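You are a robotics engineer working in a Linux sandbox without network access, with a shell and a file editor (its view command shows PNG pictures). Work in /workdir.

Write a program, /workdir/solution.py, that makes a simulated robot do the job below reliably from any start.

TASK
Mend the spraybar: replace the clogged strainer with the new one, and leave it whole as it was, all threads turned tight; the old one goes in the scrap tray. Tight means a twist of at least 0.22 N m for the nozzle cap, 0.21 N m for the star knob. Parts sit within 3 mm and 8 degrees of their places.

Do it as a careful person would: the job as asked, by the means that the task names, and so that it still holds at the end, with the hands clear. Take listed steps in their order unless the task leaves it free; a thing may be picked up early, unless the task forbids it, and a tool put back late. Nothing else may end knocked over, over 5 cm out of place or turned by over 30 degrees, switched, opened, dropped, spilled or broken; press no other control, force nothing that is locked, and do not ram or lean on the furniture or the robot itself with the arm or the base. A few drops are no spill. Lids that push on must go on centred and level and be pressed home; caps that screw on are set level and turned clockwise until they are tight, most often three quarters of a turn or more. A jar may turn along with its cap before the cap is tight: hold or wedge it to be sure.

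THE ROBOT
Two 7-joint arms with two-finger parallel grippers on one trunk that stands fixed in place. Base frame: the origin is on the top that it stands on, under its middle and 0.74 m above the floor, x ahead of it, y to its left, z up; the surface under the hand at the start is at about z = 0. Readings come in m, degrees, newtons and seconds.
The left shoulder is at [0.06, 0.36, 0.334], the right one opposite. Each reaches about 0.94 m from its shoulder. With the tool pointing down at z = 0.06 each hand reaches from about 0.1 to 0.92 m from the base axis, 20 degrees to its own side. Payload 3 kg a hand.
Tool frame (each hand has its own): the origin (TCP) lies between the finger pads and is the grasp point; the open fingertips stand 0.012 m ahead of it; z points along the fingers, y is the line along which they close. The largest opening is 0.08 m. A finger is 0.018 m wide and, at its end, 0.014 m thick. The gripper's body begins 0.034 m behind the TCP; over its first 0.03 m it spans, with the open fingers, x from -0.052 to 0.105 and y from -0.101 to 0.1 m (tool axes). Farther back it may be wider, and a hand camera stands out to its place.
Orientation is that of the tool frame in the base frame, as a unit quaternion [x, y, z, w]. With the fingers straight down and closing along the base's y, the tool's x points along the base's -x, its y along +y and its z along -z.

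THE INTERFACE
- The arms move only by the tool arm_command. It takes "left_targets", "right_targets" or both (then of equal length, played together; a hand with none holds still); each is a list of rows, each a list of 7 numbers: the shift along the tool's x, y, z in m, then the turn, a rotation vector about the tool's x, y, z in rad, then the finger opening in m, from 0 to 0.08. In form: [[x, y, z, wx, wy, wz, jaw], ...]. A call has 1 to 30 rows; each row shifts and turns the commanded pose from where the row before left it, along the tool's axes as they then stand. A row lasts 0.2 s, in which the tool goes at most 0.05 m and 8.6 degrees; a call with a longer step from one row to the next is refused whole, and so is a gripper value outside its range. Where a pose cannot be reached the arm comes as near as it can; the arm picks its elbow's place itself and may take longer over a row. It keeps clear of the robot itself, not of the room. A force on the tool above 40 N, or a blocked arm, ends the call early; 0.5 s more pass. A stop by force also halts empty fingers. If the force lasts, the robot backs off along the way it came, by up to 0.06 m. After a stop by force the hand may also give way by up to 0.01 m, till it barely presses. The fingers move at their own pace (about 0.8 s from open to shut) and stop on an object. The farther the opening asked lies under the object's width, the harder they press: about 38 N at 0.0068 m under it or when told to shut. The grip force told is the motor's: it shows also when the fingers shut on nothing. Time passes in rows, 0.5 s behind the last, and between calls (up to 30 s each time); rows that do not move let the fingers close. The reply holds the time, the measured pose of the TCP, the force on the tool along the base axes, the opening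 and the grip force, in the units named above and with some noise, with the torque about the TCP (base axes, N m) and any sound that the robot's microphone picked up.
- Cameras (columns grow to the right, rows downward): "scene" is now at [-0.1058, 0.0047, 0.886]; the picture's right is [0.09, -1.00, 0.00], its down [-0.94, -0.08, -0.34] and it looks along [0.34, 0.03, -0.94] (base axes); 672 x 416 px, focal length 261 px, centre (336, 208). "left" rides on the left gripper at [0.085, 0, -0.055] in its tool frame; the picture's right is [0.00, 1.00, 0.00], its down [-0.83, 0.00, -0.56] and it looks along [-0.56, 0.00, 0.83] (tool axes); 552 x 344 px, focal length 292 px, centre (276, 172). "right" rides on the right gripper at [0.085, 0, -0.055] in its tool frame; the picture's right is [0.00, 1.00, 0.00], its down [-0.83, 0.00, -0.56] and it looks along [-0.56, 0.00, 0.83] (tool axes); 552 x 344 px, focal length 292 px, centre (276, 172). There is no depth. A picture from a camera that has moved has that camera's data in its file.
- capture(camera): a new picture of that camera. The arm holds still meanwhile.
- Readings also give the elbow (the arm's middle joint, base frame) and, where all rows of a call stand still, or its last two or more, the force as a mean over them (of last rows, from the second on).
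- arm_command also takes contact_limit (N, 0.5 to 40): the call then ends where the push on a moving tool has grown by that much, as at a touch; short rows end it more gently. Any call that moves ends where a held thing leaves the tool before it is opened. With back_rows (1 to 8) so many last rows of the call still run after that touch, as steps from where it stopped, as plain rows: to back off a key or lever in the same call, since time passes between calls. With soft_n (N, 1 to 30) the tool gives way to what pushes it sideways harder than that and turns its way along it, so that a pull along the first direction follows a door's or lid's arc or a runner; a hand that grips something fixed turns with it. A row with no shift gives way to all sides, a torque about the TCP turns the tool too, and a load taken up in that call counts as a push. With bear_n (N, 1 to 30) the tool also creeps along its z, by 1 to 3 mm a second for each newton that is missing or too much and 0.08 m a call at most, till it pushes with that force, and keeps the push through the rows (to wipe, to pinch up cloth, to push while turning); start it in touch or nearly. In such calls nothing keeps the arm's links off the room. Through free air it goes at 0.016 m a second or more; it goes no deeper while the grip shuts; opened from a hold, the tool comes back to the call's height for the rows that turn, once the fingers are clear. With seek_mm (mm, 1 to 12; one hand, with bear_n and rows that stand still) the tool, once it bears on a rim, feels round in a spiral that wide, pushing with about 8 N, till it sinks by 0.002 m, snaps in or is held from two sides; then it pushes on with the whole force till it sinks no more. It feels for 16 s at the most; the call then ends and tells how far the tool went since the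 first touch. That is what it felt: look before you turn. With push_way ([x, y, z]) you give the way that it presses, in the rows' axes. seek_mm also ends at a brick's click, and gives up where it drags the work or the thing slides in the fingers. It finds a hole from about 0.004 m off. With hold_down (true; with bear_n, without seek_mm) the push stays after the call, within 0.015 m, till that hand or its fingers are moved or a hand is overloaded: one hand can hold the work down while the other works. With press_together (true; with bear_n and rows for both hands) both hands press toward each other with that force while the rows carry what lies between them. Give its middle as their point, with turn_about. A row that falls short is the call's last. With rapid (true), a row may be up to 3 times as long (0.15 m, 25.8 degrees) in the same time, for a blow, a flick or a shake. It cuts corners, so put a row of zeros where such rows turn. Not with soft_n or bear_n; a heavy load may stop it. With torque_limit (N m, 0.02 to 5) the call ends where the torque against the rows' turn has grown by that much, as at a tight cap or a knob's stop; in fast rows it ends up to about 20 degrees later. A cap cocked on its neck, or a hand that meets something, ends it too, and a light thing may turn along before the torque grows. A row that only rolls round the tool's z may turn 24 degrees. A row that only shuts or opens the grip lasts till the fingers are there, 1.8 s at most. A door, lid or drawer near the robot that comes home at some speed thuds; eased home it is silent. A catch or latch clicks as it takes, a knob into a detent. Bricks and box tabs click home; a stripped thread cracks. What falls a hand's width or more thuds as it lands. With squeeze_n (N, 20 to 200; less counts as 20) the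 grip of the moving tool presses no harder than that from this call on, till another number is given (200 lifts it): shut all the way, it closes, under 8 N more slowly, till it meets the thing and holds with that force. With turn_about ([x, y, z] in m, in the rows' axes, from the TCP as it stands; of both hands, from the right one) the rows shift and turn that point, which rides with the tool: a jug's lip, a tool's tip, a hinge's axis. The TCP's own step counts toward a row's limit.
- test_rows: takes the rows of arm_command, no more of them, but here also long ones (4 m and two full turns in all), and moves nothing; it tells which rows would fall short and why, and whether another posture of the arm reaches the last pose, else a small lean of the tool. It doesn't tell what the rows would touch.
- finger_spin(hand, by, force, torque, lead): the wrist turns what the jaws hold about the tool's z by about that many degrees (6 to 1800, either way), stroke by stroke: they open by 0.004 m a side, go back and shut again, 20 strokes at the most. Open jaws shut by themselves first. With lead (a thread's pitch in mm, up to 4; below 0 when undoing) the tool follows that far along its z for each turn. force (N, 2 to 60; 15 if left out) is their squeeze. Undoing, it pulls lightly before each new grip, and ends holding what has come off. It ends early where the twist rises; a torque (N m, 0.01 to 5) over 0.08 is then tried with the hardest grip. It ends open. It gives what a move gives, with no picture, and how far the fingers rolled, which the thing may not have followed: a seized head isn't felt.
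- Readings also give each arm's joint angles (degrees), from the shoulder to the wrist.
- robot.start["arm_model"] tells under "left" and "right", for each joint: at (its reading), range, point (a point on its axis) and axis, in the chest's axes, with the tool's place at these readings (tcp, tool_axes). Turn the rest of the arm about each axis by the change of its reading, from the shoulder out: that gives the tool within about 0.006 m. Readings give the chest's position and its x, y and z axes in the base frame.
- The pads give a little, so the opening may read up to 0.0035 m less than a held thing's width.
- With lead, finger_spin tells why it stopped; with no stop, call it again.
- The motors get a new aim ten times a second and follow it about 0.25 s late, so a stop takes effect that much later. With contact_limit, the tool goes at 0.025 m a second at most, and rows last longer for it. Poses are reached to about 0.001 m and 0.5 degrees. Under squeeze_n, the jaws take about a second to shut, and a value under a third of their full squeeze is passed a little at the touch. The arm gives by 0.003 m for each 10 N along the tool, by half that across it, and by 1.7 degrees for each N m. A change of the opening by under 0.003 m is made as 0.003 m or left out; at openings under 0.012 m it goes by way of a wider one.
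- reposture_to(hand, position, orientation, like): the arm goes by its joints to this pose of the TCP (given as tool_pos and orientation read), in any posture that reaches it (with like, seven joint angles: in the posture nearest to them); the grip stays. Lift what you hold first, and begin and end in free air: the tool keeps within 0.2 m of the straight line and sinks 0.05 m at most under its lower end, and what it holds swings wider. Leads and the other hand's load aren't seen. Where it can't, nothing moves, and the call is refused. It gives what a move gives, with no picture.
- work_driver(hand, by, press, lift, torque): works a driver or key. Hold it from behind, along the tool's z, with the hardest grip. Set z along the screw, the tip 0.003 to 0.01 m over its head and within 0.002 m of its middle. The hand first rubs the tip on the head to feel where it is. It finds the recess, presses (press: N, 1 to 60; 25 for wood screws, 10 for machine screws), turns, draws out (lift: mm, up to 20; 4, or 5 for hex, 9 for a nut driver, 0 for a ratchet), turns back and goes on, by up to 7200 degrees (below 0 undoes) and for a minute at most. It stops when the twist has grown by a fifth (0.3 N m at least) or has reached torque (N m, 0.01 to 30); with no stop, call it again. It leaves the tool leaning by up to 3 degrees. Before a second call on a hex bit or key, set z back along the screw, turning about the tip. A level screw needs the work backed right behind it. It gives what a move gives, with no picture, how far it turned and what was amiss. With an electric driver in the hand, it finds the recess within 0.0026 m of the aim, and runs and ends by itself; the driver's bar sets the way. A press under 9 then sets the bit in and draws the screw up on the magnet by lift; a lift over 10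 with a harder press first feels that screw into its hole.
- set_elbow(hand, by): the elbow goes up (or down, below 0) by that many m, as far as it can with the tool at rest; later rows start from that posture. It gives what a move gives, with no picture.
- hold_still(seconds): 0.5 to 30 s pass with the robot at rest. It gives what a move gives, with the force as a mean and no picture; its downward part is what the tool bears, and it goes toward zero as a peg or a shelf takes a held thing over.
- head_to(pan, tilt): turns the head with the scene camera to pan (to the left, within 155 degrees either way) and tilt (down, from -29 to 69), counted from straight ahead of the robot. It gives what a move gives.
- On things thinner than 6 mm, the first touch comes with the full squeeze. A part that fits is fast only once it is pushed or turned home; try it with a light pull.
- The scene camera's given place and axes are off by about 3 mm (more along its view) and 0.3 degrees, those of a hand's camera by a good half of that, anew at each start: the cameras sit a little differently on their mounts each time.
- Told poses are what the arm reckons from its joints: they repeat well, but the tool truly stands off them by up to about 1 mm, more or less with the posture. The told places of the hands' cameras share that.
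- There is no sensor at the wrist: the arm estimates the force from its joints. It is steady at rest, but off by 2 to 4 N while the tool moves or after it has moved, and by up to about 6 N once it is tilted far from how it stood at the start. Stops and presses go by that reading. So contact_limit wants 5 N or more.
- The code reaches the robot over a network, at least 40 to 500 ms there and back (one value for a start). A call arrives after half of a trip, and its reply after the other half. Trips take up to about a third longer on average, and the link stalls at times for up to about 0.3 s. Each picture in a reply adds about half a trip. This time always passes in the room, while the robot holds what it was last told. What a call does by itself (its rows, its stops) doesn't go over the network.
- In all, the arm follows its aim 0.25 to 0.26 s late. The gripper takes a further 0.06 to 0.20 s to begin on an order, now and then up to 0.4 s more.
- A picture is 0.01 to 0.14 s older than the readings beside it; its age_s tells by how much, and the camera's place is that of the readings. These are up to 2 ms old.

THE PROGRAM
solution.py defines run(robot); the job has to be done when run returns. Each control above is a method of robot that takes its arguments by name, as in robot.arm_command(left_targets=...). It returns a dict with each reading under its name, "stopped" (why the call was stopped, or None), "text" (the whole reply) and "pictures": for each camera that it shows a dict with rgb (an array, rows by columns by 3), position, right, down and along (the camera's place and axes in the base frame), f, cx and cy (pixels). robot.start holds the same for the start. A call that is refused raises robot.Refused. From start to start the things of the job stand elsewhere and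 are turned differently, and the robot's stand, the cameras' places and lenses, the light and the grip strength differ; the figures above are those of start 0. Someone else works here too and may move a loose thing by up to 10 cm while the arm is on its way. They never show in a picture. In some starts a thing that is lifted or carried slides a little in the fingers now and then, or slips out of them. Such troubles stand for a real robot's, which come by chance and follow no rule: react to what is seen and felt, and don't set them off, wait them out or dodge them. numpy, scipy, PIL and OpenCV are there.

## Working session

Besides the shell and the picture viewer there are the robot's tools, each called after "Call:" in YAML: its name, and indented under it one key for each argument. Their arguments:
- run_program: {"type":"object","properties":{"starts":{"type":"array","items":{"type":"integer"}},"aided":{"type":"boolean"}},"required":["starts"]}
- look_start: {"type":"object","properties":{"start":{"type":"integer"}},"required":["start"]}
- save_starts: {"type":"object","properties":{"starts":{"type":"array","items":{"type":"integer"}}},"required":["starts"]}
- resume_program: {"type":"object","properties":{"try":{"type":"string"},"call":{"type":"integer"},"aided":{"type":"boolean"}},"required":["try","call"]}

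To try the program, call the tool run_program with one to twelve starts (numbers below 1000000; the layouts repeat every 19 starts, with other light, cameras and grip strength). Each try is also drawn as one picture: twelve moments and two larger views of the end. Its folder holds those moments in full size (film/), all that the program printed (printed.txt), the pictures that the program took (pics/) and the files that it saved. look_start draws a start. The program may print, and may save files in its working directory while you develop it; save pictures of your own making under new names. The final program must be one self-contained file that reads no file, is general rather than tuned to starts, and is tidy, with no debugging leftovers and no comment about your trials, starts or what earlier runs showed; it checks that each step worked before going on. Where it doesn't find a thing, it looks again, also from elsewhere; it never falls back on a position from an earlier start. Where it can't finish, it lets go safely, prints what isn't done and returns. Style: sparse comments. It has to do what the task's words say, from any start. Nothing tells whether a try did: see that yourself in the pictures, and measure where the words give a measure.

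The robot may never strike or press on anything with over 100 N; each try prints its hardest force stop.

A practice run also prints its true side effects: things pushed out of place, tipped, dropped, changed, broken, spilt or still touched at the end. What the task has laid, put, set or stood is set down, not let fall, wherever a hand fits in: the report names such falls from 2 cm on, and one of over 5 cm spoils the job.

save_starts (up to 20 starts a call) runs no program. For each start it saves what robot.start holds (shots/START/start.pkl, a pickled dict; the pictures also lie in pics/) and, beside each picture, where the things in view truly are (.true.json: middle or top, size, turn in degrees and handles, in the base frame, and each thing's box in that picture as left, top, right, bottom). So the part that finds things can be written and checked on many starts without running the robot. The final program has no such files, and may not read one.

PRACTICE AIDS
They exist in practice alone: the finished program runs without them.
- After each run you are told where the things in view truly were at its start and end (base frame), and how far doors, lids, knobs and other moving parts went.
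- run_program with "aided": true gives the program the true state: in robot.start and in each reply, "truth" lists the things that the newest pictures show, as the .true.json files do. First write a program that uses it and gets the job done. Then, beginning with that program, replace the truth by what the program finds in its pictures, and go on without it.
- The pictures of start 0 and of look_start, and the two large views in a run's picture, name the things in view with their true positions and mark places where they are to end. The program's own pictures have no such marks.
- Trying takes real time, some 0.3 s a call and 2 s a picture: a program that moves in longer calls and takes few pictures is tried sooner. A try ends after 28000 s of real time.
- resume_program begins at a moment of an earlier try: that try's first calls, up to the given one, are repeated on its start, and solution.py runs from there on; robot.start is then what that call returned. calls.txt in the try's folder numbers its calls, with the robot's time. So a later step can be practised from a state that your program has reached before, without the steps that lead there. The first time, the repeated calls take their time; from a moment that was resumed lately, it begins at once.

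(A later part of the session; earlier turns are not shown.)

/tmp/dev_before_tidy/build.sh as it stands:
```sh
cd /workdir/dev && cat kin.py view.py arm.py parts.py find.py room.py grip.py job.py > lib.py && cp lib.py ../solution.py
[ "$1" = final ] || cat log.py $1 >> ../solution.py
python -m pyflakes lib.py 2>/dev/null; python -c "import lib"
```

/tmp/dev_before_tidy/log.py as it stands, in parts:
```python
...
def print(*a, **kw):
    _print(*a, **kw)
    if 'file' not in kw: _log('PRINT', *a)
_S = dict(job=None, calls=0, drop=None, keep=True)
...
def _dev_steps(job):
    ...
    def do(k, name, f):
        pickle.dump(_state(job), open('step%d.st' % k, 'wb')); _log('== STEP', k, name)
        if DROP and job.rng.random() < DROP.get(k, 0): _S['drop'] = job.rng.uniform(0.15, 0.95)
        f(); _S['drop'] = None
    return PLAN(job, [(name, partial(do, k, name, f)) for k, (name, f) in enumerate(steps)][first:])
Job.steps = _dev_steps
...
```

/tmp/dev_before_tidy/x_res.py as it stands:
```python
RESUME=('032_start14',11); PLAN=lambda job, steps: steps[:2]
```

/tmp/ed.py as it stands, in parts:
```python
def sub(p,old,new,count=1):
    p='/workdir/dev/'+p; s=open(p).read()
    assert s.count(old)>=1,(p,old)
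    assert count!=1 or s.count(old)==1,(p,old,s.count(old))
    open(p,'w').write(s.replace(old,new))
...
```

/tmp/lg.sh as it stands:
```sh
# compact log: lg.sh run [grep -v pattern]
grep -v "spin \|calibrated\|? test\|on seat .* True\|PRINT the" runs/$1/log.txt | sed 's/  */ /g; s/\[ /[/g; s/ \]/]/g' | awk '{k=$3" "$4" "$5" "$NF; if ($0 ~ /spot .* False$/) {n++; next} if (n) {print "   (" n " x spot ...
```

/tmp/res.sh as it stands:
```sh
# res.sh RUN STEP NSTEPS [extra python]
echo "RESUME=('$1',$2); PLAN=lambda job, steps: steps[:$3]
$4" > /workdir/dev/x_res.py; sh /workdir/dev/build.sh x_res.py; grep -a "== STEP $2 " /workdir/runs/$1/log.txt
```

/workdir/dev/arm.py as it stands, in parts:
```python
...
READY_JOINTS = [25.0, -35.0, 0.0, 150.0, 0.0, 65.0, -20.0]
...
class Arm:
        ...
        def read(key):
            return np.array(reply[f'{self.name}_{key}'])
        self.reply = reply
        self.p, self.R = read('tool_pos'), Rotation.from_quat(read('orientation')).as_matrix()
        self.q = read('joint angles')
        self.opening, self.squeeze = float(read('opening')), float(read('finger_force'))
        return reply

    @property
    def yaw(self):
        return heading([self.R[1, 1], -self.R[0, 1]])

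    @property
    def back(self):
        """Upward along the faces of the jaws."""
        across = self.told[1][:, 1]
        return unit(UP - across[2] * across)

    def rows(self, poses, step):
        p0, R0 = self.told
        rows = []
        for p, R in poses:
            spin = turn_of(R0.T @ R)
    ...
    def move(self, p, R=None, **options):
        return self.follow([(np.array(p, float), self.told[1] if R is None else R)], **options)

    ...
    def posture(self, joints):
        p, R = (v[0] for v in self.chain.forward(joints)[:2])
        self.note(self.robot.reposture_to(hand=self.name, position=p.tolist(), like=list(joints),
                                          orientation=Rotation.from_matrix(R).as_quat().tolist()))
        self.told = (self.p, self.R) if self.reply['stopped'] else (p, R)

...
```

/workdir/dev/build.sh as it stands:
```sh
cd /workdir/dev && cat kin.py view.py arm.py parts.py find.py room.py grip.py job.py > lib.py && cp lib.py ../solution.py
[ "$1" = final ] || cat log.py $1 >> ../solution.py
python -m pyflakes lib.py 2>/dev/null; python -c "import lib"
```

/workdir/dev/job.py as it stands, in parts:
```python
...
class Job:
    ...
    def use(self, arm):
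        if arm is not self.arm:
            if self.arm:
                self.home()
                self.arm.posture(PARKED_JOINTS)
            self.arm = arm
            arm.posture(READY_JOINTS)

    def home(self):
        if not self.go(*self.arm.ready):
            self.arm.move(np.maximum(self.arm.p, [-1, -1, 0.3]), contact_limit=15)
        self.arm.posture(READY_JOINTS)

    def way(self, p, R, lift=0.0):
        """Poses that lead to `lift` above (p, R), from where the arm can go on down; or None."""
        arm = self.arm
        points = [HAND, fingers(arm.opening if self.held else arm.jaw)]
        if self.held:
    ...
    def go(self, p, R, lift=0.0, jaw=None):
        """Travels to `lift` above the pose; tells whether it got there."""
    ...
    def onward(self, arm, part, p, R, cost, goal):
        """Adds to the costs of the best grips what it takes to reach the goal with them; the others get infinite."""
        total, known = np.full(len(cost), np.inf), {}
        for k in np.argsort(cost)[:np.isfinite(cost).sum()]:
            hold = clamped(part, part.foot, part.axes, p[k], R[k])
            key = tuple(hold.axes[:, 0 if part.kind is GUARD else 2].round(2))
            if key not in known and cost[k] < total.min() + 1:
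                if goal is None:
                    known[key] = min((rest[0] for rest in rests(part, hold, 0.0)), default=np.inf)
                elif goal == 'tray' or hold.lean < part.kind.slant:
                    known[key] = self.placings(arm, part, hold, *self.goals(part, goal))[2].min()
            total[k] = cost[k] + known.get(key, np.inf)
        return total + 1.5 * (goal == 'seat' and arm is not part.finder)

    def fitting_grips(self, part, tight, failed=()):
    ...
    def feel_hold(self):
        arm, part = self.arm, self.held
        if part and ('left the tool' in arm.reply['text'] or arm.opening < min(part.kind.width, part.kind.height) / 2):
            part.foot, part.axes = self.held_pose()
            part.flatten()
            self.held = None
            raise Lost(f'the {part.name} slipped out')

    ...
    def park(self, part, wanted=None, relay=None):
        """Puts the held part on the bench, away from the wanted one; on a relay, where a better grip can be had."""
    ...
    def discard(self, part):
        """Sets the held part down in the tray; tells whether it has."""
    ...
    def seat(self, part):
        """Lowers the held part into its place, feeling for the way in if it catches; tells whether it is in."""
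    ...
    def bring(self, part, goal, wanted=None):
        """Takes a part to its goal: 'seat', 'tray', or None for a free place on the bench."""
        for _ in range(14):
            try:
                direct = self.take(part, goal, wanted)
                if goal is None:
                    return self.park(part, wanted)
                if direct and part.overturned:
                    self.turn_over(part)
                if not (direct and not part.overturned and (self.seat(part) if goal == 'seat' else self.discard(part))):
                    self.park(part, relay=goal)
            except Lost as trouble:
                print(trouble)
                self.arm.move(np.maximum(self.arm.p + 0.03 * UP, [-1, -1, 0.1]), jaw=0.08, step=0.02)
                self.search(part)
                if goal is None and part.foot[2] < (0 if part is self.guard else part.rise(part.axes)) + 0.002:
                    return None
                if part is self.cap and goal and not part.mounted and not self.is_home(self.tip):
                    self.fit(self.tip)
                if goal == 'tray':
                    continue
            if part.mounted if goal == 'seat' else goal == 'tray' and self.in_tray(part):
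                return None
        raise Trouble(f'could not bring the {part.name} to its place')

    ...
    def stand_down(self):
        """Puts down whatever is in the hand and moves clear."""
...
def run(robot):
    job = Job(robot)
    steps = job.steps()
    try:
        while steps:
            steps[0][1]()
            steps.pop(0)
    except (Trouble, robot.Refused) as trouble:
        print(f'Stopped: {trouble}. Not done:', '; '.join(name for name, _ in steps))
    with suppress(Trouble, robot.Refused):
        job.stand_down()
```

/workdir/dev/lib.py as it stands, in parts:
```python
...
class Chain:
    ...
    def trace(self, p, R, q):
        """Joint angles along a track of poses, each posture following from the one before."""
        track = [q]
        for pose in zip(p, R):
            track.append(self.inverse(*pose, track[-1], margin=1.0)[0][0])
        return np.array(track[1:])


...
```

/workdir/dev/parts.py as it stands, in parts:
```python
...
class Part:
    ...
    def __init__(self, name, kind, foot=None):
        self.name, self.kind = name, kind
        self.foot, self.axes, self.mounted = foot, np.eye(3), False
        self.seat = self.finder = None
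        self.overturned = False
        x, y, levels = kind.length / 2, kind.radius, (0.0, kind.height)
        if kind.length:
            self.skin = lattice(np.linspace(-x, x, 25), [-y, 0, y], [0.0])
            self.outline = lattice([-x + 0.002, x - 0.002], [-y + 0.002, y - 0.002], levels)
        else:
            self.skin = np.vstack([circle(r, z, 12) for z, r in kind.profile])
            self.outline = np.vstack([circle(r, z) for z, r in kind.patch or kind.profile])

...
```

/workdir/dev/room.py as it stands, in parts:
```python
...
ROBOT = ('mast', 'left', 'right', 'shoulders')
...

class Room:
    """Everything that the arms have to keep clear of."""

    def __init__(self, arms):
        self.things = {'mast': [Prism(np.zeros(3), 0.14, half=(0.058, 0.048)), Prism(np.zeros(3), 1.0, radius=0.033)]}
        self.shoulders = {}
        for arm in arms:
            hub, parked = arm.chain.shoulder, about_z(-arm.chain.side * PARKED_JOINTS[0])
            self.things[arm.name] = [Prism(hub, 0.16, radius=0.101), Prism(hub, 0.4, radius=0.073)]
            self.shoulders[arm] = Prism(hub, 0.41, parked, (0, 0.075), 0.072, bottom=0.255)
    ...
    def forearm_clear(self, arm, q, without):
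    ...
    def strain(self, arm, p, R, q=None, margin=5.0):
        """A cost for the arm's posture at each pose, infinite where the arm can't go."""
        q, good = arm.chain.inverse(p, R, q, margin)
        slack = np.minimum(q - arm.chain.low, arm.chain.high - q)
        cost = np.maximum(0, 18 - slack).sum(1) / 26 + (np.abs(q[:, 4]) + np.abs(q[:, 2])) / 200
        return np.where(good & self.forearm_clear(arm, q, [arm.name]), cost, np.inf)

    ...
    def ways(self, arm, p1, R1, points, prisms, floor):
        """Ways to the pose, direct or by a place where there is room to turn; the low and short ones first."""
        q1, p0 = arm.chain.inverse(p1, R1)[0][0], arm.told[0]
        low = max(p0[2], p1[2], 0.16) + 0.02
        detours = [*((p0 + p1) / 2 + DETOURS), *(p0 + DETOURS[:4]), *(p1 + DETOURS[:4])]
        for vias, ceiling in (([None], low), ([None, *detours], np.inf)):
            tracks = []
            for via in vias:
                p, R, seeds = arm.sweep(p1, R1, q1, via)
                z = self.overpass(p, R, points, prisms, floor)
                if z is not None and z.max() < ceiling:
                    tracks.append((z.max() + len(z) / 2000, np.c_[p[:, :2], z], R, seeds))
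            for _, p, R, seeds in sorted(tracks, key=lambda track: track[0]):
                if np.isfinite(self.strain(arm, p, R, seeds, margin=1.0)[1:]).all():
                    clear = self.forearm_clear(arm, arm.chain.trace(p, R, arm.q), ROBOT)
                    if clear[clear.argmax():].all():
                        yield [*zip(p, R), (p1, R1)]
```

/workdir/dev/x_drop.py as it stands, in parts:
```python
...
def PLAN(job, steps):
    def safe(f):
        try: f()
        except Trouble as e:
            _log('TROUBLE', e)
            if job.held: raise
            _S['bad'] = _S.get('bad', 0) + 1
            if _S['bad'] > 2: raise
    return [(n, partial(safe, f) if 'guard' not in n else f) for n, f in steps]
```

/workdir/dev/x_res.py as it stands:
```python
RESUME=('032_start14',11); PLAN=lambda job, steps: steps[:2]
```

```bash
cd /workdir; export OMP_NUM_THREADS=1; cat > /tmp/e1.py <<'E'
exec(open('/tmp/ed.py').read())
sub('room.py','''                if np.isfinite(self.strain(arm, p, R, seeds, margin=1.0)[1:]).all():
                    clear = self.forearm_clear(arm, arm.chain.trace(p, R, arm.q), ROBOT)
                    if clear[clear.argmax():].all():
                        yield [*zip(p, R), (p1, R1)]
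''','''                if (stays_true(np.isfinite(self.strain(arm, p, R, seeds, margin=1.0)[1:]))
                        and stays_true(self.forearm_clear(arm, arm.chain.trace(p, R, arm.q), ROBOT))):
                    yield [*zip(p, R), (p1, R1)]
''')
sub('room.py','''class Room:
''','''def stays_true(flags):
    """Whether the flags come true and stay so to the end: a way may lead out of a tight spot, not into one."""
    return flags[flags.argmax():].all()


class Room:
''')
sub('job.py','''            self.arm = arm
            arm.posture(READY_JOINTS)

    def home(self):
        if not self.go(*self.arm.ready):
            self.arm.move(np.maximum(self.arm.p, [-1, -1, 0.3]), contact_limit=15)
        self.arm.posture(READY_JOINTS)
''','''            self.arm = arm
            arm.posture(READY_JOINTS)
        elif arm.twisted and self.held is not self.guard:
            self.home()

    def home(self):
        if not self.go(*self.arm.ready):
            self.arm.move(np.maximum(self.arm.p, [-1, -1, 0.3]), contact_limit=15)
            self.feel_hold()
        self.arm.posture(READY_JOINTS)
        self.feel_hold()
''')
sub('arm.py','''    @property
    def back(self):''','''    @property
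    def twisted(self):
        """Whether the upper arm has rolled far out of its plain posture."""
        return abs(self.q[2]) > 75

    @property
    def back(self):''')
sub('parts.py','''        self.overturned = False
''','''        self.overturned, self.failed_arms = False, []
''')
sub('job.py','''        return total + 1.5 * (goal == 'seat' and arm is not part.finder)
''','''        return total + 1.5 * (goal == 'seat' and arm is not part.finder) + part.failed_arms.count(arm)
''')
sub('job.py','''                if not (direct and not part.overturned and (self.seat(part) if goal == 'seat' else self.discard(part))):
                    self.park(part, relay=goal)
''','''                if not (direct and not part.overturned and (self.seat(part) if goal == 'seat' else self.discard(part))):
                    part.failed_arms += [self.arm] * direct
                    self.park(part, relay=goal)
''')
E
python /tmp/e1.py; sh dev/build.sh; cd dev; python fake.py 1 0 1 2 3 4 5 6 7 8 9 10 11 12 13 14 15 16 17 18 > /tmp/dry1.txt 2>&1; diff /tmp/dry0.txt /tmp/dry1.txt | head -40; tail -5 /tmp/dry1.txt | cut -c1-200
```

```text
4c4
<    rows 1103 cpu 7 ikfails 0 gaps [0.07  0.106] top {'right': 0.14, 'left ': 0.17, 'guard': 0.21, 'cap': 0.14, 'tip': 0.12, 'clogg': 0.16, 'new s': 0.16}
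---
>    rows 1097 cpu 8 ikfails 0 gaps [0.07  0.106] top {'right': 0.14, 'left ': 0.17, 'guard': 0.21, 'cap': 0.14, 'tip': 0.12, 'clogg': 0.16, 'new s': 0.16}
8c8
<    rows 965 cpu 7 ikfails 0 gaps [0.126 0.166] top {'right': 0.14, 'left ': 0.14, 'guard': 0.14, 'cap': 0.14, 'tip': 0.12, 'clogg': 0.17, 'new s': 0.16}
---
>    rows 965 cpu 8 ikfails 0 gaps [0.126 0.166] top {'right': 0.14, 'left ': 0.14, 'guard': 0.14, 'cap': 0.14, 'tip': 0.12, 'clogg': 0.17, 'new s': 0.16}
10c10
<    take new strainer r [0.267 0.466 0.037] y75 t-21 r-0 q[78 75 -4 47  4 37  0]
---
>    take new strainer r [0.267 0.466 0.037] y75 t-21 r0 q[78 75 -4 47  4 37  0]
12c12
<    rows 972 cpu 6 ikfails 0 gaps [0.114 0.111] top {'right': 0.14, 'left ': 0.14, 'guard': 0.3, 'cap': 0.14, 'tip': 0.12, 'clogg': 0.15, 'new s': 0.16}
---
>    rows 972 cpu 7 ikfails 0 gaps [0.114 0.111] top {'right': 0.14, 'left ': 0.14, 'guard': 0.3, 'cap': 0.14, 'tip': 0.12, 'clogg': 0.15, 'new s': 0.16}
29,32c29,30
<    put  new strainer r [0.239 0.28  0.031] y15 t-8 r-0 q[108  53 -35 100  35  36  41]
<    take new strainer r [0.24  0.28  0.031] y15 t-0 r-0 q[103  52 -32  96  38  43  37]
<    put  new strainer r [0.31  0.145 0.08 ] y-0 t-0 r-0 q[106  35 -41 122  39  37  38]
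<    rows 1060 cpu 13 ikfails 1 gaps [0.146 0.148] top {'right': 0.14, 'left ': 0.14, 'guard': 0.14, 'cap': 0.14, 'tip': 0.12, 'clogg': 0.15, 'new s': 0.14}
---
>    put  new strainer r [0.309 0.145 0.08 ] y0 t-8 r0 q[112  37 -45 125  36  30  43]
>    rows 1022 cpu 8 ikfails 1 gaps [0.146 0.148] top {'right': 0.14, 'left ': 0.14, 'guard': 0.14, 'cap': 0.14, 'tip': 0.12, 'clogg': 0.15, 'new s': 0.14}
36c34
<    rows 982 cpu 6 ikfails 0 gaps [0.128 0.112] top {'right': 0.14, 'left ': 0.14, 'guard': 0.14, 'cap': 0.14, 'tip': 0.12, 'clogg': 0.16, 'new s': 0.13}
---
>    rows 982 cpu 7 ikfails 0 gaps [0.128 0.112] top {'right': 0.14, 'left ': 0.14, 'guard': 0.14, 'cap': 0.14, 'tip': 0.12, 'clogg': 0.16, 'new s': 0.13}
44c42
<    rows 1049 cpu 6 ikfails 0 gaps [0.123 0.104] top {'right': 0.14, 'left ': 0.14, 'guard': 0.14, 'cap': 0.14, 'tip': 0.12, 'clogg': 0.16, 'new s': 0.13}
---
>    rows 1049 cpu 7 ikfails 0 gaps [0.123 0.104] top {'right': 0.14, 'left ': 0.14, 'guard': 0.14, 'cap': 0.14, 'tip': 0.12, 'clogg': 0.16, 'new s': 0.13}
60c58
<    rows 992 cpu 6 ikfails 0 gaps [0.087 0.106] top {'right': 0.14, 'left ': 0.14, 'guard': 0.19, 'cap': 0.14, 'tip': 0.12, 'clogg': 0.16, 'new s': 0.13}
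---
>    rows 992 cpu 7 ikfails 0 gaps [0.087 0.106] top {'right': 0.14, 'left ': 0.14, 'guard': 0.19, 'cap': 0.14, 'tip': 0.12, 'clogg': 0.16, 'new s': 0.13}
68,70c66,68
<    take new strainer r [0.32  0.28  0.032] y30 t0 r-0 q[ 80  50 -14  91  17  41  28]
<    put  new strainer r [0.21  0.045 0.081] y0 t0 r-0 q[ 97  13 -24 150  16  19  58]
<    rows 1108 cpu 12 ikfails 0 gaps [0.126 0.107] top {'right': 0.14, 'left ': 0.14, 'guard': 0.18, 'cap': 0.14, 'tip': 0.12, 'clogg': 0.16, 'new s': 0.14}
   rows 957 cpu 6 ikfails 0 gaps [0.102 0.121] top {'right': 0.14, 'left ': 0.14, 'guard': 0.25, 'cap': 0.14, 'tip': 0.12, 'clogg': 0.16, 'new s': 0.13}
layout 18
   take new strainer l [0.156 0.494 0.035] y60 t45 r0 q[-21  15 -30 164  16  49  -9]
   put  new strainer l [0.263 0.24  0.078] y-60 t45 r-0 q[ 29   8  10 156 -18  60  -5]
   rows 1064 cpu 7 ikfails 0 gaps [0.108 0.103] top {'right': 0.14, 'left ': 0.14, 'guard': 0.14, 'cap': 0.14, 'tip': 0.12, 'clogg': 0.14, 'new s': 0.16}
```

```bash
cd /workdir; export OMP_NUM_THREADS=1; grep -n "twisted\|stays_true\|failed_arms" dev/lib.py; sed 's/cpu [0-9]*//; s/-0\b/0/g' /tmp/dry0.txt > /tmp/a0; sed 's/cpu [0-9]*//; s/-0\b/0/g' /tmp/dry1.txt > /tmp/a1; diff /tmp/a0 /tmp/a1 | cut -c1-170
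```

```text
253:    def twisted(self):
447:        self.overturned, self.failed_arms = False, []
822:def stays_true(flags):
917:                if (stays_true(np.isfinite(self.strain(arm, p, R, seeds, margin=1.0)[1:]))
918:                        and stays_true(self.forearm_clear(arm, arm.chain.trace(p, R, arm.q), ROBOT))):
1064:        elif arm.twisted and self.held is not self.guard:
1317:        return total + 1.5 * (goal == 'seat' and arm is not part.finder) + part.failed_arms.count(arm)
1630:                    part.failed_arms += [self.arm] * direct
4c4
<    rows 1103  ikfails 0 gaps [0.07  0.106] top {'right': 0.14, 'left ': 0.17, 'guard': 0.21, 'cap': 0.14, 'tip': 0.12, 'clogg': 0.16, 'new s': 0.16}
---
>    rows 1097  ikfails 0 gaps [0.07  0.106] top {'right': 0.14, 'left ': 0.17, 'guard': 0.21, 'cap': 0.14, 'tip': 0.12, 'clogg': 0.16, 'new s': 0.16}
29,32c29,30
<    put  new strainer r [0.239 0.28  0.031] y15 t-8 r0 q[108  53 -35 100  35  36  41]
<    take new strainer r [0.24  0.28  0.031] y15 t0 r0 q[103  52 -32  96  38  43  37]
<    put  new strainer r [0.31  0.145 0.08 ] y0 t0 r0 q[106  35 -41 122  39  37  38]
<    rows 1060  ikfails 1 gaps [0.146 0.148] top {'right': 0.14, 'left ': 0.14, 'guard': 0.14, 'cap': 0.14, 'tip': 0.12, 'clogg': 0.15, 'new s': 0.14}
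---
>    put  new strainer r [0.309 0.145 0.08 ] y0 t-8 r0 q[112  37 -45 125  36  30  43]
>    rows 1022  ikfails 1 gaps [0.146 0.148] top {'right': 0.14, 'left ': 0.14, 'guard': 0.14, 'cap': 0.14, 'tip': 0.12, 'clogg': 0.15, 'new s': 0.14}
68,69c66,67
<    take new strainer r [0.32  0.28  0.032] y30 t0 r0 q[ 80  50 -14  91  17  41  28]
<    put  new strainer r [0.21  0.045 0.081] y0 t0 r0 q[ 97  13 -24 150  16  19  58]
---
>    take new strainer r [0.32  0.28  0.031] y30 t0 r0 q[ 80  50 -14  91  17  41  28]
>    put  new strainer r [0.21  0.045 0.08 ] y0 t0 r0 q[ 97  13 -24 150  16  19  58]
```

```bash
cd /workdir; sh /tmp/res.sh 044_start223 11 2
```

```text
[364 1074] == STEP 11 fit the left knob
```

Call:
resume_program:
  try: "044_start223"
  call: 364
  aided: true

```text
start 223: the program ran to its end; ended at 1516 s after 80 calls; force stops 0; side effects: none; picture: runs/045_start223/film.png
truly, at the start (base frame, m): new strainer middle [0.108, 0.258, 0.017], turned -23.0 degrees; brass tip middle [0.21, -0.135, 0.09], turned -90.0 degrees; nozzle guard middle [0.21, 0.0, 0.089], turned -90.0 degrees; nozzle cap middle [0.21, 0.135, 0.075], turned -90.0 degrees; nozzle cap middle [0.21, 0.045, 0.075], turned -90.0 degrees; nozzle cap middle [0.21, -0.045, 0.075], turned -90.0 degrees; nozzle cap middle [0.21, -0.135, 0.075], turned -90.0 degrees; star knob middle [0.21, 0.188, 0.105], turned -90.0 degrees; star knob middle [0.21, -0.188, 0.105], turned -90.0 degrees; penetrating oil can middle [0.64, -0.55, 0.099], turned -96.0 degrees; leaflet middle [0.525, 0.039, 0.133], turned -102.0 degrees; scrap tray middle [0.21, -0.335, 0.014], turned -90.0 degrees
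truly, at the end (base frame, m): brass tip middle [0.21, -0.135, 0.09], turned -90.0 degrees; nozzle guard middle [0.21, -0.001, 0.089], turned -90.0 degrees; nozzle cap middle [0.21, 0.135, 0.075], turned -90.0 degrees; nozzle cap middle [0.21, 0.045, 0.075], turned -100.0 degrees; nozzle cap middle [0.21, -0.045, 0.075], turned -90.0 degrees; nozzle cap middle [0.21, -0.135, 0.075], turned -90.0 degrees; star knob middle [0.21, 0.188, 0.105], turned 45.0 degrees; star knob middle [0.21, -0.188, 0.105], turned -47.0 degrees; clogged strainer middle [0.234, -0.335, 0.021], turned 59.0 degrees; scrap tray top [0.21, -0.335, 0.004], turned -90.0 degrees; leaflet middle [0.525, 0.039, 0.133], turned -102.0 degrees; strainer block middle [0.2, 0.29, 0.015], turned -90.0 degrees
```

```bash
cd /workdir; sh /tmp/lg.sh 045_start223 140; sh /tmp/res.sh 044_start232 11 2
```

```text
[364 1074] == STEP 11 fit the left knob
[369 1088] hover left knob ('r [0.34 0.202 0.051] yaw -30 tilt 0 roll -0', 'jaw 0.043', '', '')
[370 1088] spot left knob True [0.34 0.201 0.] err [0.1 -0.8 0.] lean 0/0
[381 1102] hold left knob r [0.21 0.189 0.136] yaw -0 tilt -0 roll -0 op 0.0311 dz 0.7 err [1.3 0. -0.4] lean 0/0
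[398 1290] tight left knob True
[400 1291] == STEP 12 fit the right knob
[407 1313] hover right knob ('l [0.34 -0.221 0.051] yaw 15 tilt -0 roll 0', 'jaw 0.043', '', '')
[408 1313] spot right knob True [0.413 -0.242 0.] err [-2.5 0.5 0.] lean 0/0
[410 1317] hover right knob ('l [0.413 -0.242 0.051] yaw 30 tilt -0 roll 0', 'jaw 0.043', '', '')
[411 1317] spot right knob True [0.411 -0.243 0.] err [0.2 0.7 0.] lean 0/0
[422 1331] hold right knob l [0.211 -0.187 0.135] yaw 0 tilt -0 roll -0 op 0.0315 dz -1.2 err [0.7 -0. -1.6] lean 0/0
[439 1507] tight right knob True
[444 1516] cpu 3 s
[425 1051] == STEP 11 fit the left knob
```

Call:
resume_program:
  try: "044_start232"
  call: 425
  aided: true

```text
start 232: the program ran to its end; ended at 1502 s after 77 calls; force stops 0; side effects: none; picture: runs/046_start232/film.png
truly, at the start (base frame, m): new strainer middle [0.21, 0.078, 0.017], turned 91.0 degrees; brass tip middle [0.31, 0.145, 0.09], turned -90.0 degrees; brass tip middle [0.31, 0.055, 0.09], turned -90.0 degrees; brass tip middle [0.31, -0.035, 0.09], turned -90.0 degrees; nozzle guard middle [0.31, 0.1, 0.089], turned -90.0 degrees; star knob middle [0.31, 0.288, 0.105], turned -90.0 degrees; star knob middle [0.31, -0.088, 0.105], turned -90.0 degrees; scrap tray top [0.31, -0.235, 0.004], turned -90.0 degrees; strainer block middle [0.3, 0.39, 0.015], turned -90.0 degrees; leaflet middle [0.635, 0.126, 0.133], turned -71.0 degrees; thread tape box middle [0.74, 0.62, 0.045], turned -86.0 degrees
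truly, at the end (base frame, m): brass tip middle [0.31, 0.145, 0.09], turned -45.0 degrees; brass tip middle [0.31, 0.055, 0.09], turned -90.0 degrees; brass tip middle [0.31, -0.035, 0.09], turned -90.0 degrees; nozzle guard middle [0.31, 0.099, 0.089], turned -90.0 degrees; nozzle cap middle [0.31, -0.035, 0.075], turned -90.0 degrees; star knob middle [0.31, 0.288, 0.105], turned 80.0 degrees; star knob middle [0.31, -0.088, 0.105], turned -78.0 degrees; clogged strainer middle [0.336, -0.235, 0.021], turned -119.0 degrees; scrap tray top [0.31, -0.235, 0.004], turned -90.0 degrees; leaflet middle [0.635, 0.126, 0.133], turned -71.0 degrees; strainer block middle [0.3, 0.39, 0.015], turned -90.0 degrees
```

```bash
cd /workdir; export OMP_NUM_THREADS=1; cat > /tmp/e1.py <<'E'
exec(open('/tmp/ed.py').read())
sub('job.py','''    except (Trouble, robot.Refused) as trouble:
        print(f'Stopped: {trouble}. Not done:', '; '.join(name for name, _ in steps))
    with suppress(Trouble, robot.Refused):
        job.stand_down()''','''    except Exception as trouble:
        print(f'Stopped: {trouble}. Not done:', '; '.join(name for name, _ in steps))
    with suppress(Trouble, robot.Refused):
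        job.stand_down()''')
sub('log.py','''        f(); _S['drop'] = None
''','''        try: f()
        except Exception as e:
            if not isinstance(e, Trouble): traceback.print_exc(file=_LOG); print('CRASH', repr(e))
            raise
        _S['drop'] = None
''')
E
python /tmp/e1.py; sh dev/build.sh; cat /tmp/sum.py | head -30
```

```text
import sys,re
for run in sys.argv[1:]:
    print('==',run); L=open(f'/workdir/runs/{run}/log.txt',errors='ignore').read().split('== STEP')[1:]
    calls=re.findall(r'\[(\d+) +\d+\] == STEP',open(f'/workdir/runs/{run}/log.txt',errors='ignore').read())
    for c,s in zip(calls,L):
        k=s.split('\n')[0]; n=lambda w:len(re.findall(w,s))
        d=re.search(r'DROPPED [a-z ]+\[(.*)\]',s); first=re.search(r'DROPPED.*?spot [a-z ]+ True (\[.*?)\n',s,re.S)
        print(c,k[:26].ljust(26),'hov',n('hover'),'miss',n('False'),'drag',n('DRAG'),'seatF',n('SEAT FAILED'),'stop',n('passed its limit'),
              '|',re.sub(' +',' ',first.group(1))[:62] if first else '','|',' '.join(re.findall(r'(?:TROUBLE|Stopped:) ([a-z ]*)',s)))
```

Call:
run_program:
  starts: [234,235,236,237,238,239,240,241,242,243,244,245]
  aided: true

```text
start 234: the program ran to its end; ended at 1449 s after 427 calls; force stops 0; side effects: none; picture: runs/047_start234/film.png
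truly, at the start (base frame, m): brass tip middle [0.31, 0.235, 0.09], turned -90.0 degrees; new strainer middle [0.245, 0.282, 0.017], turned -50.0 degrees; brass tip middle [0.31, 0.145, 0.09], turned -90.0 degrees; brass tip middle [0.31, 0.055, 0.09], turned -90.0 degrees; brass tip middle [0.31, -0.035, 0.09], turned -90.0 degrees; nozzle guard middle [0.31, 0.1, 0.089], turned -90.0 degrees; star knob middle [0.31, 0.288, 0.105], turned -90.0 degrees; star knob middle [0.31, -0.088, 0.105], turned -90.0 degrees; scrap tray top [0.31, -0.235, 0.004], turned -90.0 degrees; leaflet middle [0.502, 0.078, 0.133], turned -85.0 degrees; strainer block middle [0.3, 0.39, 0.015], turned -90.0 degrees
truly, at the end (base frame, m): brass tip middle [0.31, 0.235, 0.09], turned -90.0 degrees; brass tip middle [0.31, 0.145, 0.09], turned -150.0 degrees; brass tip middle [0.31, 0.055, 0.09], turned -90.0 degrees; brass tip middle [0.31, -0.035, 0.09], turned -90.0 degrees; nozzle guard middle [0.31, 0.1, 0.089], turned -90.0 degrees; nozzle cap middle [0.31, 0.055, 0.075], turned -90.0 degrees; nozzle cap middle [0.31, -0.035, 0.075], turned -90.0 degrees; star knob middle [0.31, 0.288, 0.105], turned 56.0 degrees; star knob middle [0.31, -0.088, 0.105], turned -152.0 degrees; clogged strainer middle [0.333, -0.236, 0.021], turned -119.0 degrees; scrap tray top [0.31, -0.235, 0.004], turned -90.0 degrees; leaflet middle [0.502, 0.078, 0.133], turned -85.0 degrees; strainer block middle [0.3, 0.39, 0.015], turned -90.0 degrees
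the cap slipped out
the guard slipped out

start 235: the program ran to its end; ended at 755 s after 235 calls; force stops 0; side effects: none; picture: runs/047_start235/film.png
truly, at the start (base frame, m): brass tip middle [0.26, 0.235, 0.09], turned -90.0 degrees; new strainer middle [0.333, 0.275, 0.017], turned -50.0 degrees; brass tip middle [0.26, 0.145, 0.09], turned -90.0 degrees; brass tip middle [0.26, 0.055, 0.09], turned -90.0 degrees; brass tip middle [0.26, -0.035, 0.09], turned -90.0 degrees; nozzle guard middle [0.26, 0.1, 0.089], turned -90.0 degrees; nozzle cap middle [0.26, 0.235, 0.075], turned -90.0 degrees; nozzle cap middle [0.26, 0.145, 0.075], turned -90.0 degrees; nozzle cap middle [0.26, 0.055, 0.075], turned -90.0 degrees; nozzle cap middle [0.26, -0.035, 0.075], turned -90.0 degrees; star knob middle [0.26, -0.088, 0.105], turned -90.0 degrees; scrap tray top [0.26, -0.235, 0.004], turned -90.0 degrees; leaflet middle [0.583, 0.173, 0.133], turned -102.0 degrees; thread tape box middle [0.69, 0.62, 0.045], turned -86.0 degrees
truly, at the end (base frame, m): brass tip middle [0.26, 0.235, 0.09], turned -90.0 degrees; new strainer middle [0.333, 0.275, 0.017], turned -50.0 degrees; brass tip middle [0.26, 0.055, 0.09], turned -90.0 degrees; brass tip middle [0.26, -0.035, 0.09], turned -90.0 degrees; nozzle guard middle [0.46, -0.421, 0.007], turned -90.0 degrees; nozzle cap middle [0.26, 0.235, 0.075], turned -90.0 degrees; nozzle cap middle [0.14, 0.06, 0.015], turned 116.0 degrees; nozzle cap middle [0.26, 0.055, 0.075], turned -90.0 degrees; nozzle cap middle [0.26, -0.035, 0.075], turned -90.0 degrees; star knob middle [0.14, -0.08, 0.009], turned -69.0 degrees; clogged strainer middle [0.259, -0.234, 0.021], turned -120.0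 degrees; scrap tray top [0.26, -0.235, 0.004], turned -90.0 degrees; leaflet middle [0.583, 0.173, 0.133], turned -102.0 degrees; strainer block middle [0.25, 0.39, 0.015], turned -90.0 degrees
Stopped: no hand fits at the new strainer. Not done: fit the new strainer; fit the tip; fit the cap; fit the guard; fit the left knob; fit the right knob

start 236: the program ran to its end; ended at 1446 s after 402 calls; force stops 0; side effects: none; picture: runs/047_start236/film.png
truly, at the start (base frame, m): brass tip middle [0.31, 0.285, 0.09], turned -90.0 degrees; new strainer middle [0.371, 0.382, 0.017], turned 5.0 degrees; brass tip middle [0.31, 0.195, 0.09], turned -90.0 degrees; brass tip middle [0.31, 0.105, 0.09], turned -90.0 degrees; brass tip middle [0.31, 0.015, 0.09], turned -90.0 degrees; nozzle guard middle [0.31, 0.15, 0.089], turned -90.0 degrees; nozzle cap middle [0.31, 0.285, 0.075], turned -90.0 degrees; nozzle cap middle [0.31, 0.195, 0.075], turned -90.0 degrees; star knob middle [0.31, 0.338, 0.105], turned -90.0 degrees; star knob middle [0.31, -0.038, 0.105], turned -90.0 degrees; scrap tray top [0.31, -0.185, 0.004], turned -90.0 degrees; strainer block middle [0.3, 0.44, 0.015], turned -90.0 degrees; leaflet middle [0.591, 0.129, 0.133], turned -77.0 degrees; penetrating oil can middle [0.74, -0.4, 0.099], turned -96.0 degrees
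truly, at the end (base frame, m): brass tip middle [0.31, 0.196, 0.09], turned -4.0 degrees; brass tip middle [0.31, 0.105, 0.09], turned -90.0 degrees; brass tip middle [0.31, 0.015, 0.09], turned -90.0 degrees; nozzle guard middle [0.31, 0.151, 0.089], turned -90.0 degrees; nozzle cap middle [0.31, 0.015, 0.075], turned -90.0 degrees; star knob middle [0.31, 0.338, 0.105], turned 67.0 degrees; star knob middle [0.31, -0.038, 0.105], turned 85.0 degrees; clogged strainer middle [0.335, -0.167, 0.021], turned -30.0 degrees; scrap tray top [0.31, -0.185, 0.004], turned -90.0 degrees; leaflet middle [0.591, 0.129, 0.133], turned -77.0 degrees; strainer block middle [0.3, 0.44, 0.015], turned -90.0 degrees

start 237: the program ran to its end; ended at 1508 s after 440 calls; force stops 0; side effects: none; picture: runs/047_start237/film.png
truly, at the start (base frame, m): brass tip middle [0.26, 0.235, 0.09], turned -90.0 degrees; new strainer middle [0.317, 0.233, 0.017], turned 122.0 degrees; brass tip middle [0.26, 0.145, 0.09], turned -90.0 degrees; brass tip middle [0.26, 0.055, 0.09], turned -90.0 degrees; brass tip middle [0.26, -0.035, 0.09], turned -90.0 degrees; nozzle guard middle [0.26, 0.1, 0.089], turned -90.0 degrees; nozzle cap middle [0.26, 0.235, 0.075], turned -90.0 degrees; nozzle cap middle [0.26, 0.145, 0.075], turned -90.0 degrees; nozzle cap middle [0.26, 0.055, 0.075], turned -90.0 degrees; nozzle cap middle [0.26, -0.035, 0.075], turned -90.0 degrees; star knob middle [0.26, 0.288, 0.105], turned -90.0 degrees; star knob middle [0.26, -0.088, 0.105], turned -90.0 degrees; leaflet middle [0.566, 0.099, 0.133], turned -107.0 degrees; strainer block middle [0.25, 0.39, 0.015], turned -90.0 degrees; scrap tray middle [0.26, -0.235, 0.014],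 turned -90.0 degrees; penetrating oil can middle [0.69, -0.45, 0.099], turned -96.0 degrees
truly, at the end (base frame, m): brass tip middle [0.26, 0.235, 0.09], turned -90.0 degrees; brass tip middle [0.26, 0.145, 0.09], turned -125.0 degrees; brass tip middle [0.26, 0.055, 0.09], turned -90.0 degrees; brass tip middle [0.26, -0.035, 0.09], turned -90.0 degrees; nozzle guard middle [0.26, 0.1, 0.089], turned -90.0 degrees; nozzle cap middle [0.26, 0.235, 0.075], turned -90.0 degrees; nozzle cap middle [0.26, 0.145, 0.075], turned -179.0 degrees; nozzle cap middle [0.26, 0.055, 0.075], turned -90.0 degrees; nozzle cap middle [0.26, -0.035, 0.075], turned -90.0 degrees; star knob middle [0.26, 0.288, 0.105], turned 178.0 degrees; star knob middle [0.26, -0.088, 0.105], turned -91.0 degrees; clogged strainer middle [0.259, -0.237, 0.021], turned -105.0 degrees; scrap tray top [0.26, -0.235, 0.004], turned -90.0 degrees; leaflet middle [0.566, 0.099, 0.133], turned -107.0 degrees; strainer block middle [0.25, 0.39, 0.015], turned -90.0 degrees
the cap slipped out

start 238: the program ran to its end; ended at 1345 s after 713 calls; force stops 0; side effects: none; picture: runs/047_start238/film.png
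truly, at the start (base frame, m): new strainer middle [0.223, 0.265, 0.017], turned 150.0 degrees; brass tip middle [0.26, 0.145, 0.09], turned -90.0 degrees; nozzle guard middle [0.26, 0.1, 0.089], turned -90.0 degrees; star knob middle [0.26, 0.288, 0.105], turned -90.0 degrees; star knob middle [0.26, -0.088, 0.105], turned -90.0 degrees; leaflet middle [0.573, 0.162, 0.133], turned -107.0 degrees; strainer block middle [0.25, 0.39, 0.015], turned -90.0 degrees
truly, at the end (base frame, m): brass tip middle [0.26, 0.235, 0.09], turned -90.0 degrees; new strainer middle [0.399, 0.199, 0.017], turned -159.0 degrees; brass tip middle [0.36, 0.14, 0.012], turned -120.0 degrees; brass tip middle [0.26, 0.055, 0.09], turned -90.0 degrees; brass tip middle [0.26, -0.035, 0.09], turned -90.0 degrees; nozzle guard middle [0.48, -0.321, 0.007], turned -90.0 degrees; nozzle cap middle [0.26, 0.235, 0.075], turned -90.0 degrees; nozzle cap middle [0.159, 0.159, 0.015], turned -120.0 degrees; nozzle cap middle [0.26, 0.055, 0.075], turned -90.0 degrees; nozzle cap middle [0.26, -0.035, 0.075], turned -90.0 degrees; star knob middle [0.379, 0.3, 0.009], turned 70.0 degrees; star knob middle [0.381, -0.1, 0.009], turned -39.0 degrees; clogged strainer middle [0.261, -0.235, 0.021], turned -104.0 degrees; scrap tray top [0.26, -0.235, 0.004], turned -90.0 degrees; scrap tray middle [0.26, -0.235, 0.014], turned -90.0 degrees
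Stopped: could not bring the new strainer to its place. Not done: fit the new strainer; fit the tip; fit the cap; fit the guard; fit the left knob; fit the right knob

start 239: the program ran to its end; ended at 1669 s after 476 calls; force stops 0; side effects: none; picture: runs/047_start239/film.png
truly, at the start (base frame, m): brass tip middle [0.26, 0.235, 0.09], turned -90.0 degrees; new strainer middle [0.233, 0.361, 0.009], turned 89.0 degrees; brass tip middle [0.26, 0.145, 0.09], turned -90.0 degrees; brass tip middle [0.26, 0.055, 0.09], turned -90.0 degrees; brass tip middle [0.26, -0.035, 0.09], turned -90.0 degrees; nozzle guard middle [0.26, 0.1, 0.089], turned -90.0 degrees; star knob middle [0.26, 0.288, 0.105], turned -90.0 degrees; star knob middle [0.26, -0.088, 0.105], turned -90.0 degrees; scrap tray top [0.26, -0.235, 0.004], turned -90.0 degrees; penetrating oil can middle [0.69, -0.45, 0.099], turned -96.0 degrees; leaflet middle [0.439, 0.115, 0.133], turned -100.0 degrees; thread tape box middle [0.69, 0.62, 0.045], turned -86.0 degrees
truly, at the end (base frame, m): brass tip middle [0.26, 0.235, 0.09], turned -90.0 degrees; brass tip middle [0.261, 0.145, 0.09], turned 93.0 degrees; brass tip middle [0.26, 0.055, 0.09], turned -90.0 degrees; brass tip middle [0.26, -0.035, 0.09], turned -90.0 degrees; nozzle guard middle [0.261, 0.1, 0.089], turned -90.0 degrees; nozzle cap middle [0.26, -0.035, 0.075], turned -90.0 degrees; star knob middle [0.26, 0.288, 0.105], turned 114.0 degrees; star knob middle [0.26, -0.088, 0.105], turned -102.0 degrees; clogged strainer middle [0.255, -0.215, 0.013], turned -152.0 degrees; scrap tray top [0.262, -0.231, 0.004], turned -91.0 degrees; leaflet middle [0.439, 0.115, 0.133], turned -100.0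 degrees; strainer block middle [0.174, 0.324, 0.015], turned -104.0 degrees
the clogged strainer slipped out

start 240: the program ran to its end; ended at 1736 s after 432 calls; force stops 0; side effects: none; picture: runs/047_start240/film.png
truly, at the start (base frame, m): brass tip middle [0.21, 0.185, 0.09], turned -90.0 degrees; new strainer middle [0.27, 0.108, 0.017], turned 20.0 degrees; brass tip middle [0.21, 0.095, 0.09], turned -90.0 degrees; brass tip middle [0.21, 0.005, 0.09], turned -90.0 degrees; brass tip middle [0.21, -0.085, 0.09], turned -90.0 degrees; nozzle guard middle [0.21, 0.05, 0.089], turned -90.0 degrees; nozzle cap middle [0.21, 0.185, 0.075], turned -90.0 degrees; nozzle cap middle [0.21, 0.095, 0.075], turned -90.0 degrees; nozzle cap middle [0.21, 0.005, 0.075], turned -90.0 degrees; nozzle cap middle [0.21, -0.085, 0.075], turned -90.0 degrees; star knob middle [0.21, 0.238, 0.105], turned -90.0 degrees; star knob middle [0.21, -0.138, 0.105], turned -90.0 degrees; penetrating oil can middle [0.64, -0.5, 0.099], turned -96.0 degrees; leaflet middle [0.487, -0.018, 0.133], turned -75.0 degrees
truly, at the end (base frame, m): brass tip middle [0.21, 0.185, 0.09], turned -90.0 degrees; brass tip middle [0.209, 0.095, 0.09], turned -91.0 degrees; brass tip middle [0.21, 0.005, 0.09], turned -90.0 degrees; brass tip middle [0.21, -0.085, 0.09], turned -90.0 degrees; nozzle guard middle [0.21, 0.049, 0.089], turned -90.0 degrees; nozzle cap middle [0.21, 0.185, 0.075], turned -90.0 degrees; nozzle cap middle [0.21, 0.095, 0.075], turned 97.0 degrees; nozzle cap middle [0.21, 0.005, 0.075], turned -90.0 degrees; nozzle cap middle [0.21, -0.085, 0.075], turned -90.0 degrees; star knob middle [0.21, 0.238, 0.105], turned 59.0 degrees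; star knob middle [0.21, -0.138, 0.105], turned -33.0 degrees; clogged strainer middle [0.233, -0.289, 0.021], turned 180.0 degrees; scrap tray top [0.21, -0.285, 0.004], turned -90.0 degrees; leaflet middle [0.487, -0.018, 0.133], turned -75.0 degrees

start 241: the program ran to its end; ended at 1863 s after 479 calls; force stops 0; side effects: none; picture: runs/047_start241/film.png
truly, at the start (base frame, m): brass tip middle [0.31, 0.105, 0.09], turned -90.0 degrees; brass tip middle [0.31, 0.015, 0.09], turned -90.0 degrees; nozzle guard middle [0.31, 0.15, 0.089], turned -90.0 degrees; star knob middle [0.31, 0.338, 0.105], turned -90.0 degrees; star knob middle [0.31, -0.038, 0.105], turned -90.0 degrees; scrap tray top [0.31, -0.185, 0.004], turned -90.0 degrees; strainer block middle [0.3, 0.44, 0.015], turned -90.0 degrees; leaflet middle [0.612, 0.174, 0.133], turned -74.0 degrees; thread tape box middle [0.74, 0.67, 0.045], turned -86.0 degrees; scrap tray middle [0.31, -0.185, 0.014], turned -90.0 degrees
truly, at the end (base frame, m): brass tip middle [0.31, 0.195, 0.09], turned -170.0 degrees; brass tip middle [0.31, 0.105, 0.09], turned -90.0 degrees; brass tip middle [0.31, 0.015, 0.09], turned -90.0 degrees; nozzle guard middle [0.309, 0.149, 0.089], turned -90.0 degrees; nozzle cap middle [0.31, 0.015, 0.075], turned -90.0 degrees; star knob middle [0.31, 0.338, 0.105], turned 59.0 degrees; star knob middle [0.31, -0.038, 0.105], turned 25.0 degrees; clogged strainer middle [0.336, -0.171, 0.021], turned -135.0 degrees; scrap tray top [0.31, -0.185, 0.004], turned -90.0 degrees; leaflet middle [0.612, 0.174, 0.133], turned -74.0 degrees; strainer block middle [0.3, 0.44, 0.015], turned -90.0 degrees

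start 242: the program ran to its end; ended at 1422 s after 448 calls; force stops 0; side effects: none; picture: runs/047_start242/film.png
truly, at the start (base frame, m): new strainer middle [0.108, 0.258, 0.017], turned -23.0 degrees; brass tip middle [0.21, -0.045, 0.09], turned -90.0 degrees; brass tip middle [0.21, -0.135, 0.09], turned -90.0 degrees; nozzle guard middle [0.21, 0.0, 0.089], turned -90.0 degrees; star knob middle [0.21, 0.188, 0.105], turned -90.0 degrees; star knob middle [0.21, -0.188, 0.105], turned -90.0 degrees; penetrating oil can middle [0.64, -0.55, 0.099], turned -96.0 degrees; leaflet middle [0.525, 0.039, 0.133], turned -102.0 degrees; thread tape box middle [0.64, 0.52, 0.045], turned -86.0 degrees
truly, at the end (base frame, m): brass tip middle [0.21, 0.045, 0.09], turned -148.0 degrees; brass tip middle [0.21, -0.045, 0.09], turned -90.0 degrees; brass tip middle [0.21, -0.135, 0.09], turned -90.0 degrees; nozzle guard middle [0.21, -0.001, 0.089], turned -90.0 degrees; nozzle cap middle [0.21, -0.045, 0.075], turned -90.0 degrees; nozzle cap middle [0.21, -0.135, 0.075], turned -90.0 degrees; star knob middle [0.21, 0.188, 0.105], turned -97.0 degrees; star knob middle [0.21, -0.188, 0.105], turned -134.0 degrees; scrap tray top [0.21, -0.335, 0.004], turned -90.0 degrees; leaflet middle [0.525, 0.039, 0.133], turned -102.0 degrees; strainer block middle [0.2, 0.29, 0.015], turned -90.0 degrees

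start 243: the program ran to its end; ended at 1377 s after 408 calls; force stops 0; side effects: none; picture: runs/047_start243/film.png
truly, at the start (base frame, m): new strainer middle [0.403, 0.206, 0.017], turned 113.0 degrees; brass tip middle [0.31, 0.105, 0.09], turned -90.0 degrees; brass tip middle [0.31, 0.015, 0.09], turned -90.0 degrees; nozzle guard middle [0.31, 0.15, 0.089], turned -90.0 degrees; star knob middle [0.31, 0.338, 0.105], turned -90.0 degrees; star knob middle [0.31, -0.038, 0.105], turned -90.0 degrees; scrap tray top [0.31, -0.185, 0.004], turned -90.0 degrees; leaflet middle [0.662, 0.131, 0.133], turned -81.0 degrees; strainer block middle [0.3, 0.44, 0.015], turned -90.0 degrees; penetrating oil can middle [0.74, -0.4, 0.099], turned -96.0 degrees; thread tape box middle [0.74, 0.67, 0.045], turned -86.0 degrees
truly, at the end (base frame, m): brass tip middle [0.31, 0.195, 0.09], turned 118.0 degrees; brass tip middle [0.31, 0.105, 0.09], turned -90.0 degrees; brass tip middle [0.31, 0.015, 0.09], turned -90.0 degrees; nozzle guard middle [0.31, 0.149, 0.089], turned -90.0 degrees; nozzle cap middle [0.31, 0.015, 0.075], turned -90.0 degrees; star knob middle [0.31, 0.338, 0.105], turned 59.0 degrees; star knob middle [0.31, -0.038, 0.105], turned -64.0 degrees; clogged strainer middle [0.337, -0.171, 0.021], turned 151.0 degrees; scrap tray top [0.31, -0.185, 0.004], turned -90.0 degrees; leaflet middle [0.662, 0.131, 0.133], turned -81.0 degrees; strainer block middle [0.3, 0.44, 0.015], turned -90.0 degrees

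start 244: the program ran to its end; ended at 1473 s after 436 calls; force stops 0; side effects: none; picture: runs/047_start244/film.png
truly, at the start (base frame, m): brass tip middle [0.26, 0.135, 0.09], turned -90.0 degrees; brass tip middle [0.26, 0.045, 0.09], turned -90.0 degrees; brass tip middle [0.26, -0.045, 0.09], turned -90.0 degrees; brass tip middle [0.26, -0.135, 0.09], turned -90.0 degrees; nozzle guard middle [0.26, 0.0, 0.089], turned -90.0 degrees; star knob middle [0.26, 0.188, 0.105], turned -90.0 degrees; star knob middle [0.26, -0.188, 0.105], turned -90.0 degrees; scrap tray top [0.26, -0.335, 0.004], turned -90.0 degrees; leaflet middle [0.501, -0.066, 0.133], turned -75.0 degrees; scrap tray middle [0.26, -0.335, 0.014], turned -90.0 degrees
truly, at the end (base frame, m): brass tip middle [0.26, -0.045, 0.09], turned -90.0 degrees; brass tip middle [0.26, -0.135, 0.09], turned -90.0 degrees; nozzle guard middle [0.26, -0.001, 0.089], turned -90.0 degrees; nozzle cap middle [0.26, -0.045, 0.075], turned -90.0 degrees; nozzle cap middle [0.26, -0.135, 0.075], turned -90.0 degrees; star knob middle [0.26, -0.188, 0.105], turned -118.0 degrees; clogged strainer middle [0.258, -0.335, 0.021], turned -59.0 degrees; scrap tray top [0.26, -0.335, 0.004], turned -90.0 degrees; leaflet middle [0.501, -0.066, 0.133], turned -75.0 degrees
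the tip slipped out

start 245: the program ran to its end; ended at 1419 s after 406 calls; force stops 0; side effects: none; picture: runs/047_start245/film.png
truly, at the start (base frame, m): new strainer middle [0.362, 0.009, 0.017], turned -93.0 degrees; brass tip middle [0.31, 0.095, 0.09], turned -90.0 degrees; brass tip middle [0.31, 0.005, 0.09], turned -90.0 degrees; brass tip middle [0.31, -0.085, 0.09], turned -90.0 degrees; nozzle guard middle [0.31, 0.05, 0.089], turned -90.0 degrees; star knob middle [0.31, 0.238, 0.105], turned -90.0 degrees; star knob middle [0.31, -0.138, 0.105], turned -90.0 degrees; scrap tray top [0.31, -0.285, 0.004], turned -90.0 degrees; leaflet middle [0.544, -0.046, 0.133], turned -80.0 degrees; penetrating oil can middle [0.74, -0.5, 0.099], turned -96.0 degrees; strainer block middle [0.3, 0.34, 0.015], turned -90.0 degrees; scrap tray middle [0.31, -0.285, 0.014], turned -90.0 degrees
truly, at the end (base frame, m): brass tip middle [0.311, 0.095, 0.09], turned -120.0 degrees; brass tip middle [0.31, 0.005, 0.09], turned -90.0 degrees; brass tip middle [0.31, -0.085, 0.09], turned -90.0 degrees; nozzle guard middle [0.31, 0.05, 0.089], turned -90.0 degrees; nozzle cap middle [0.31, 0.005, 0.075], turned -90.0 degrees; nozzle cap middle [0.31, -0.085, 0.075], turned -90.0 degrees; star knob middle [0.31, 0.238, 0.105], turned 47.0 degrees; star knob middle [0.31, -0.138, 0.105], turned -62.0 degrees; clogged strainer middle [0.31, -0.286, 0.021], turned -15.0 degrees; scrap tray top [0.31, -0.285, 0.004], turned -90.0 degrees; strainer block middle [0.3, 0.34, 0.015], turned -90.0 degrees; leaflet middle [0.544, -0.046, 0.133], turned -80.0 degrees
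```

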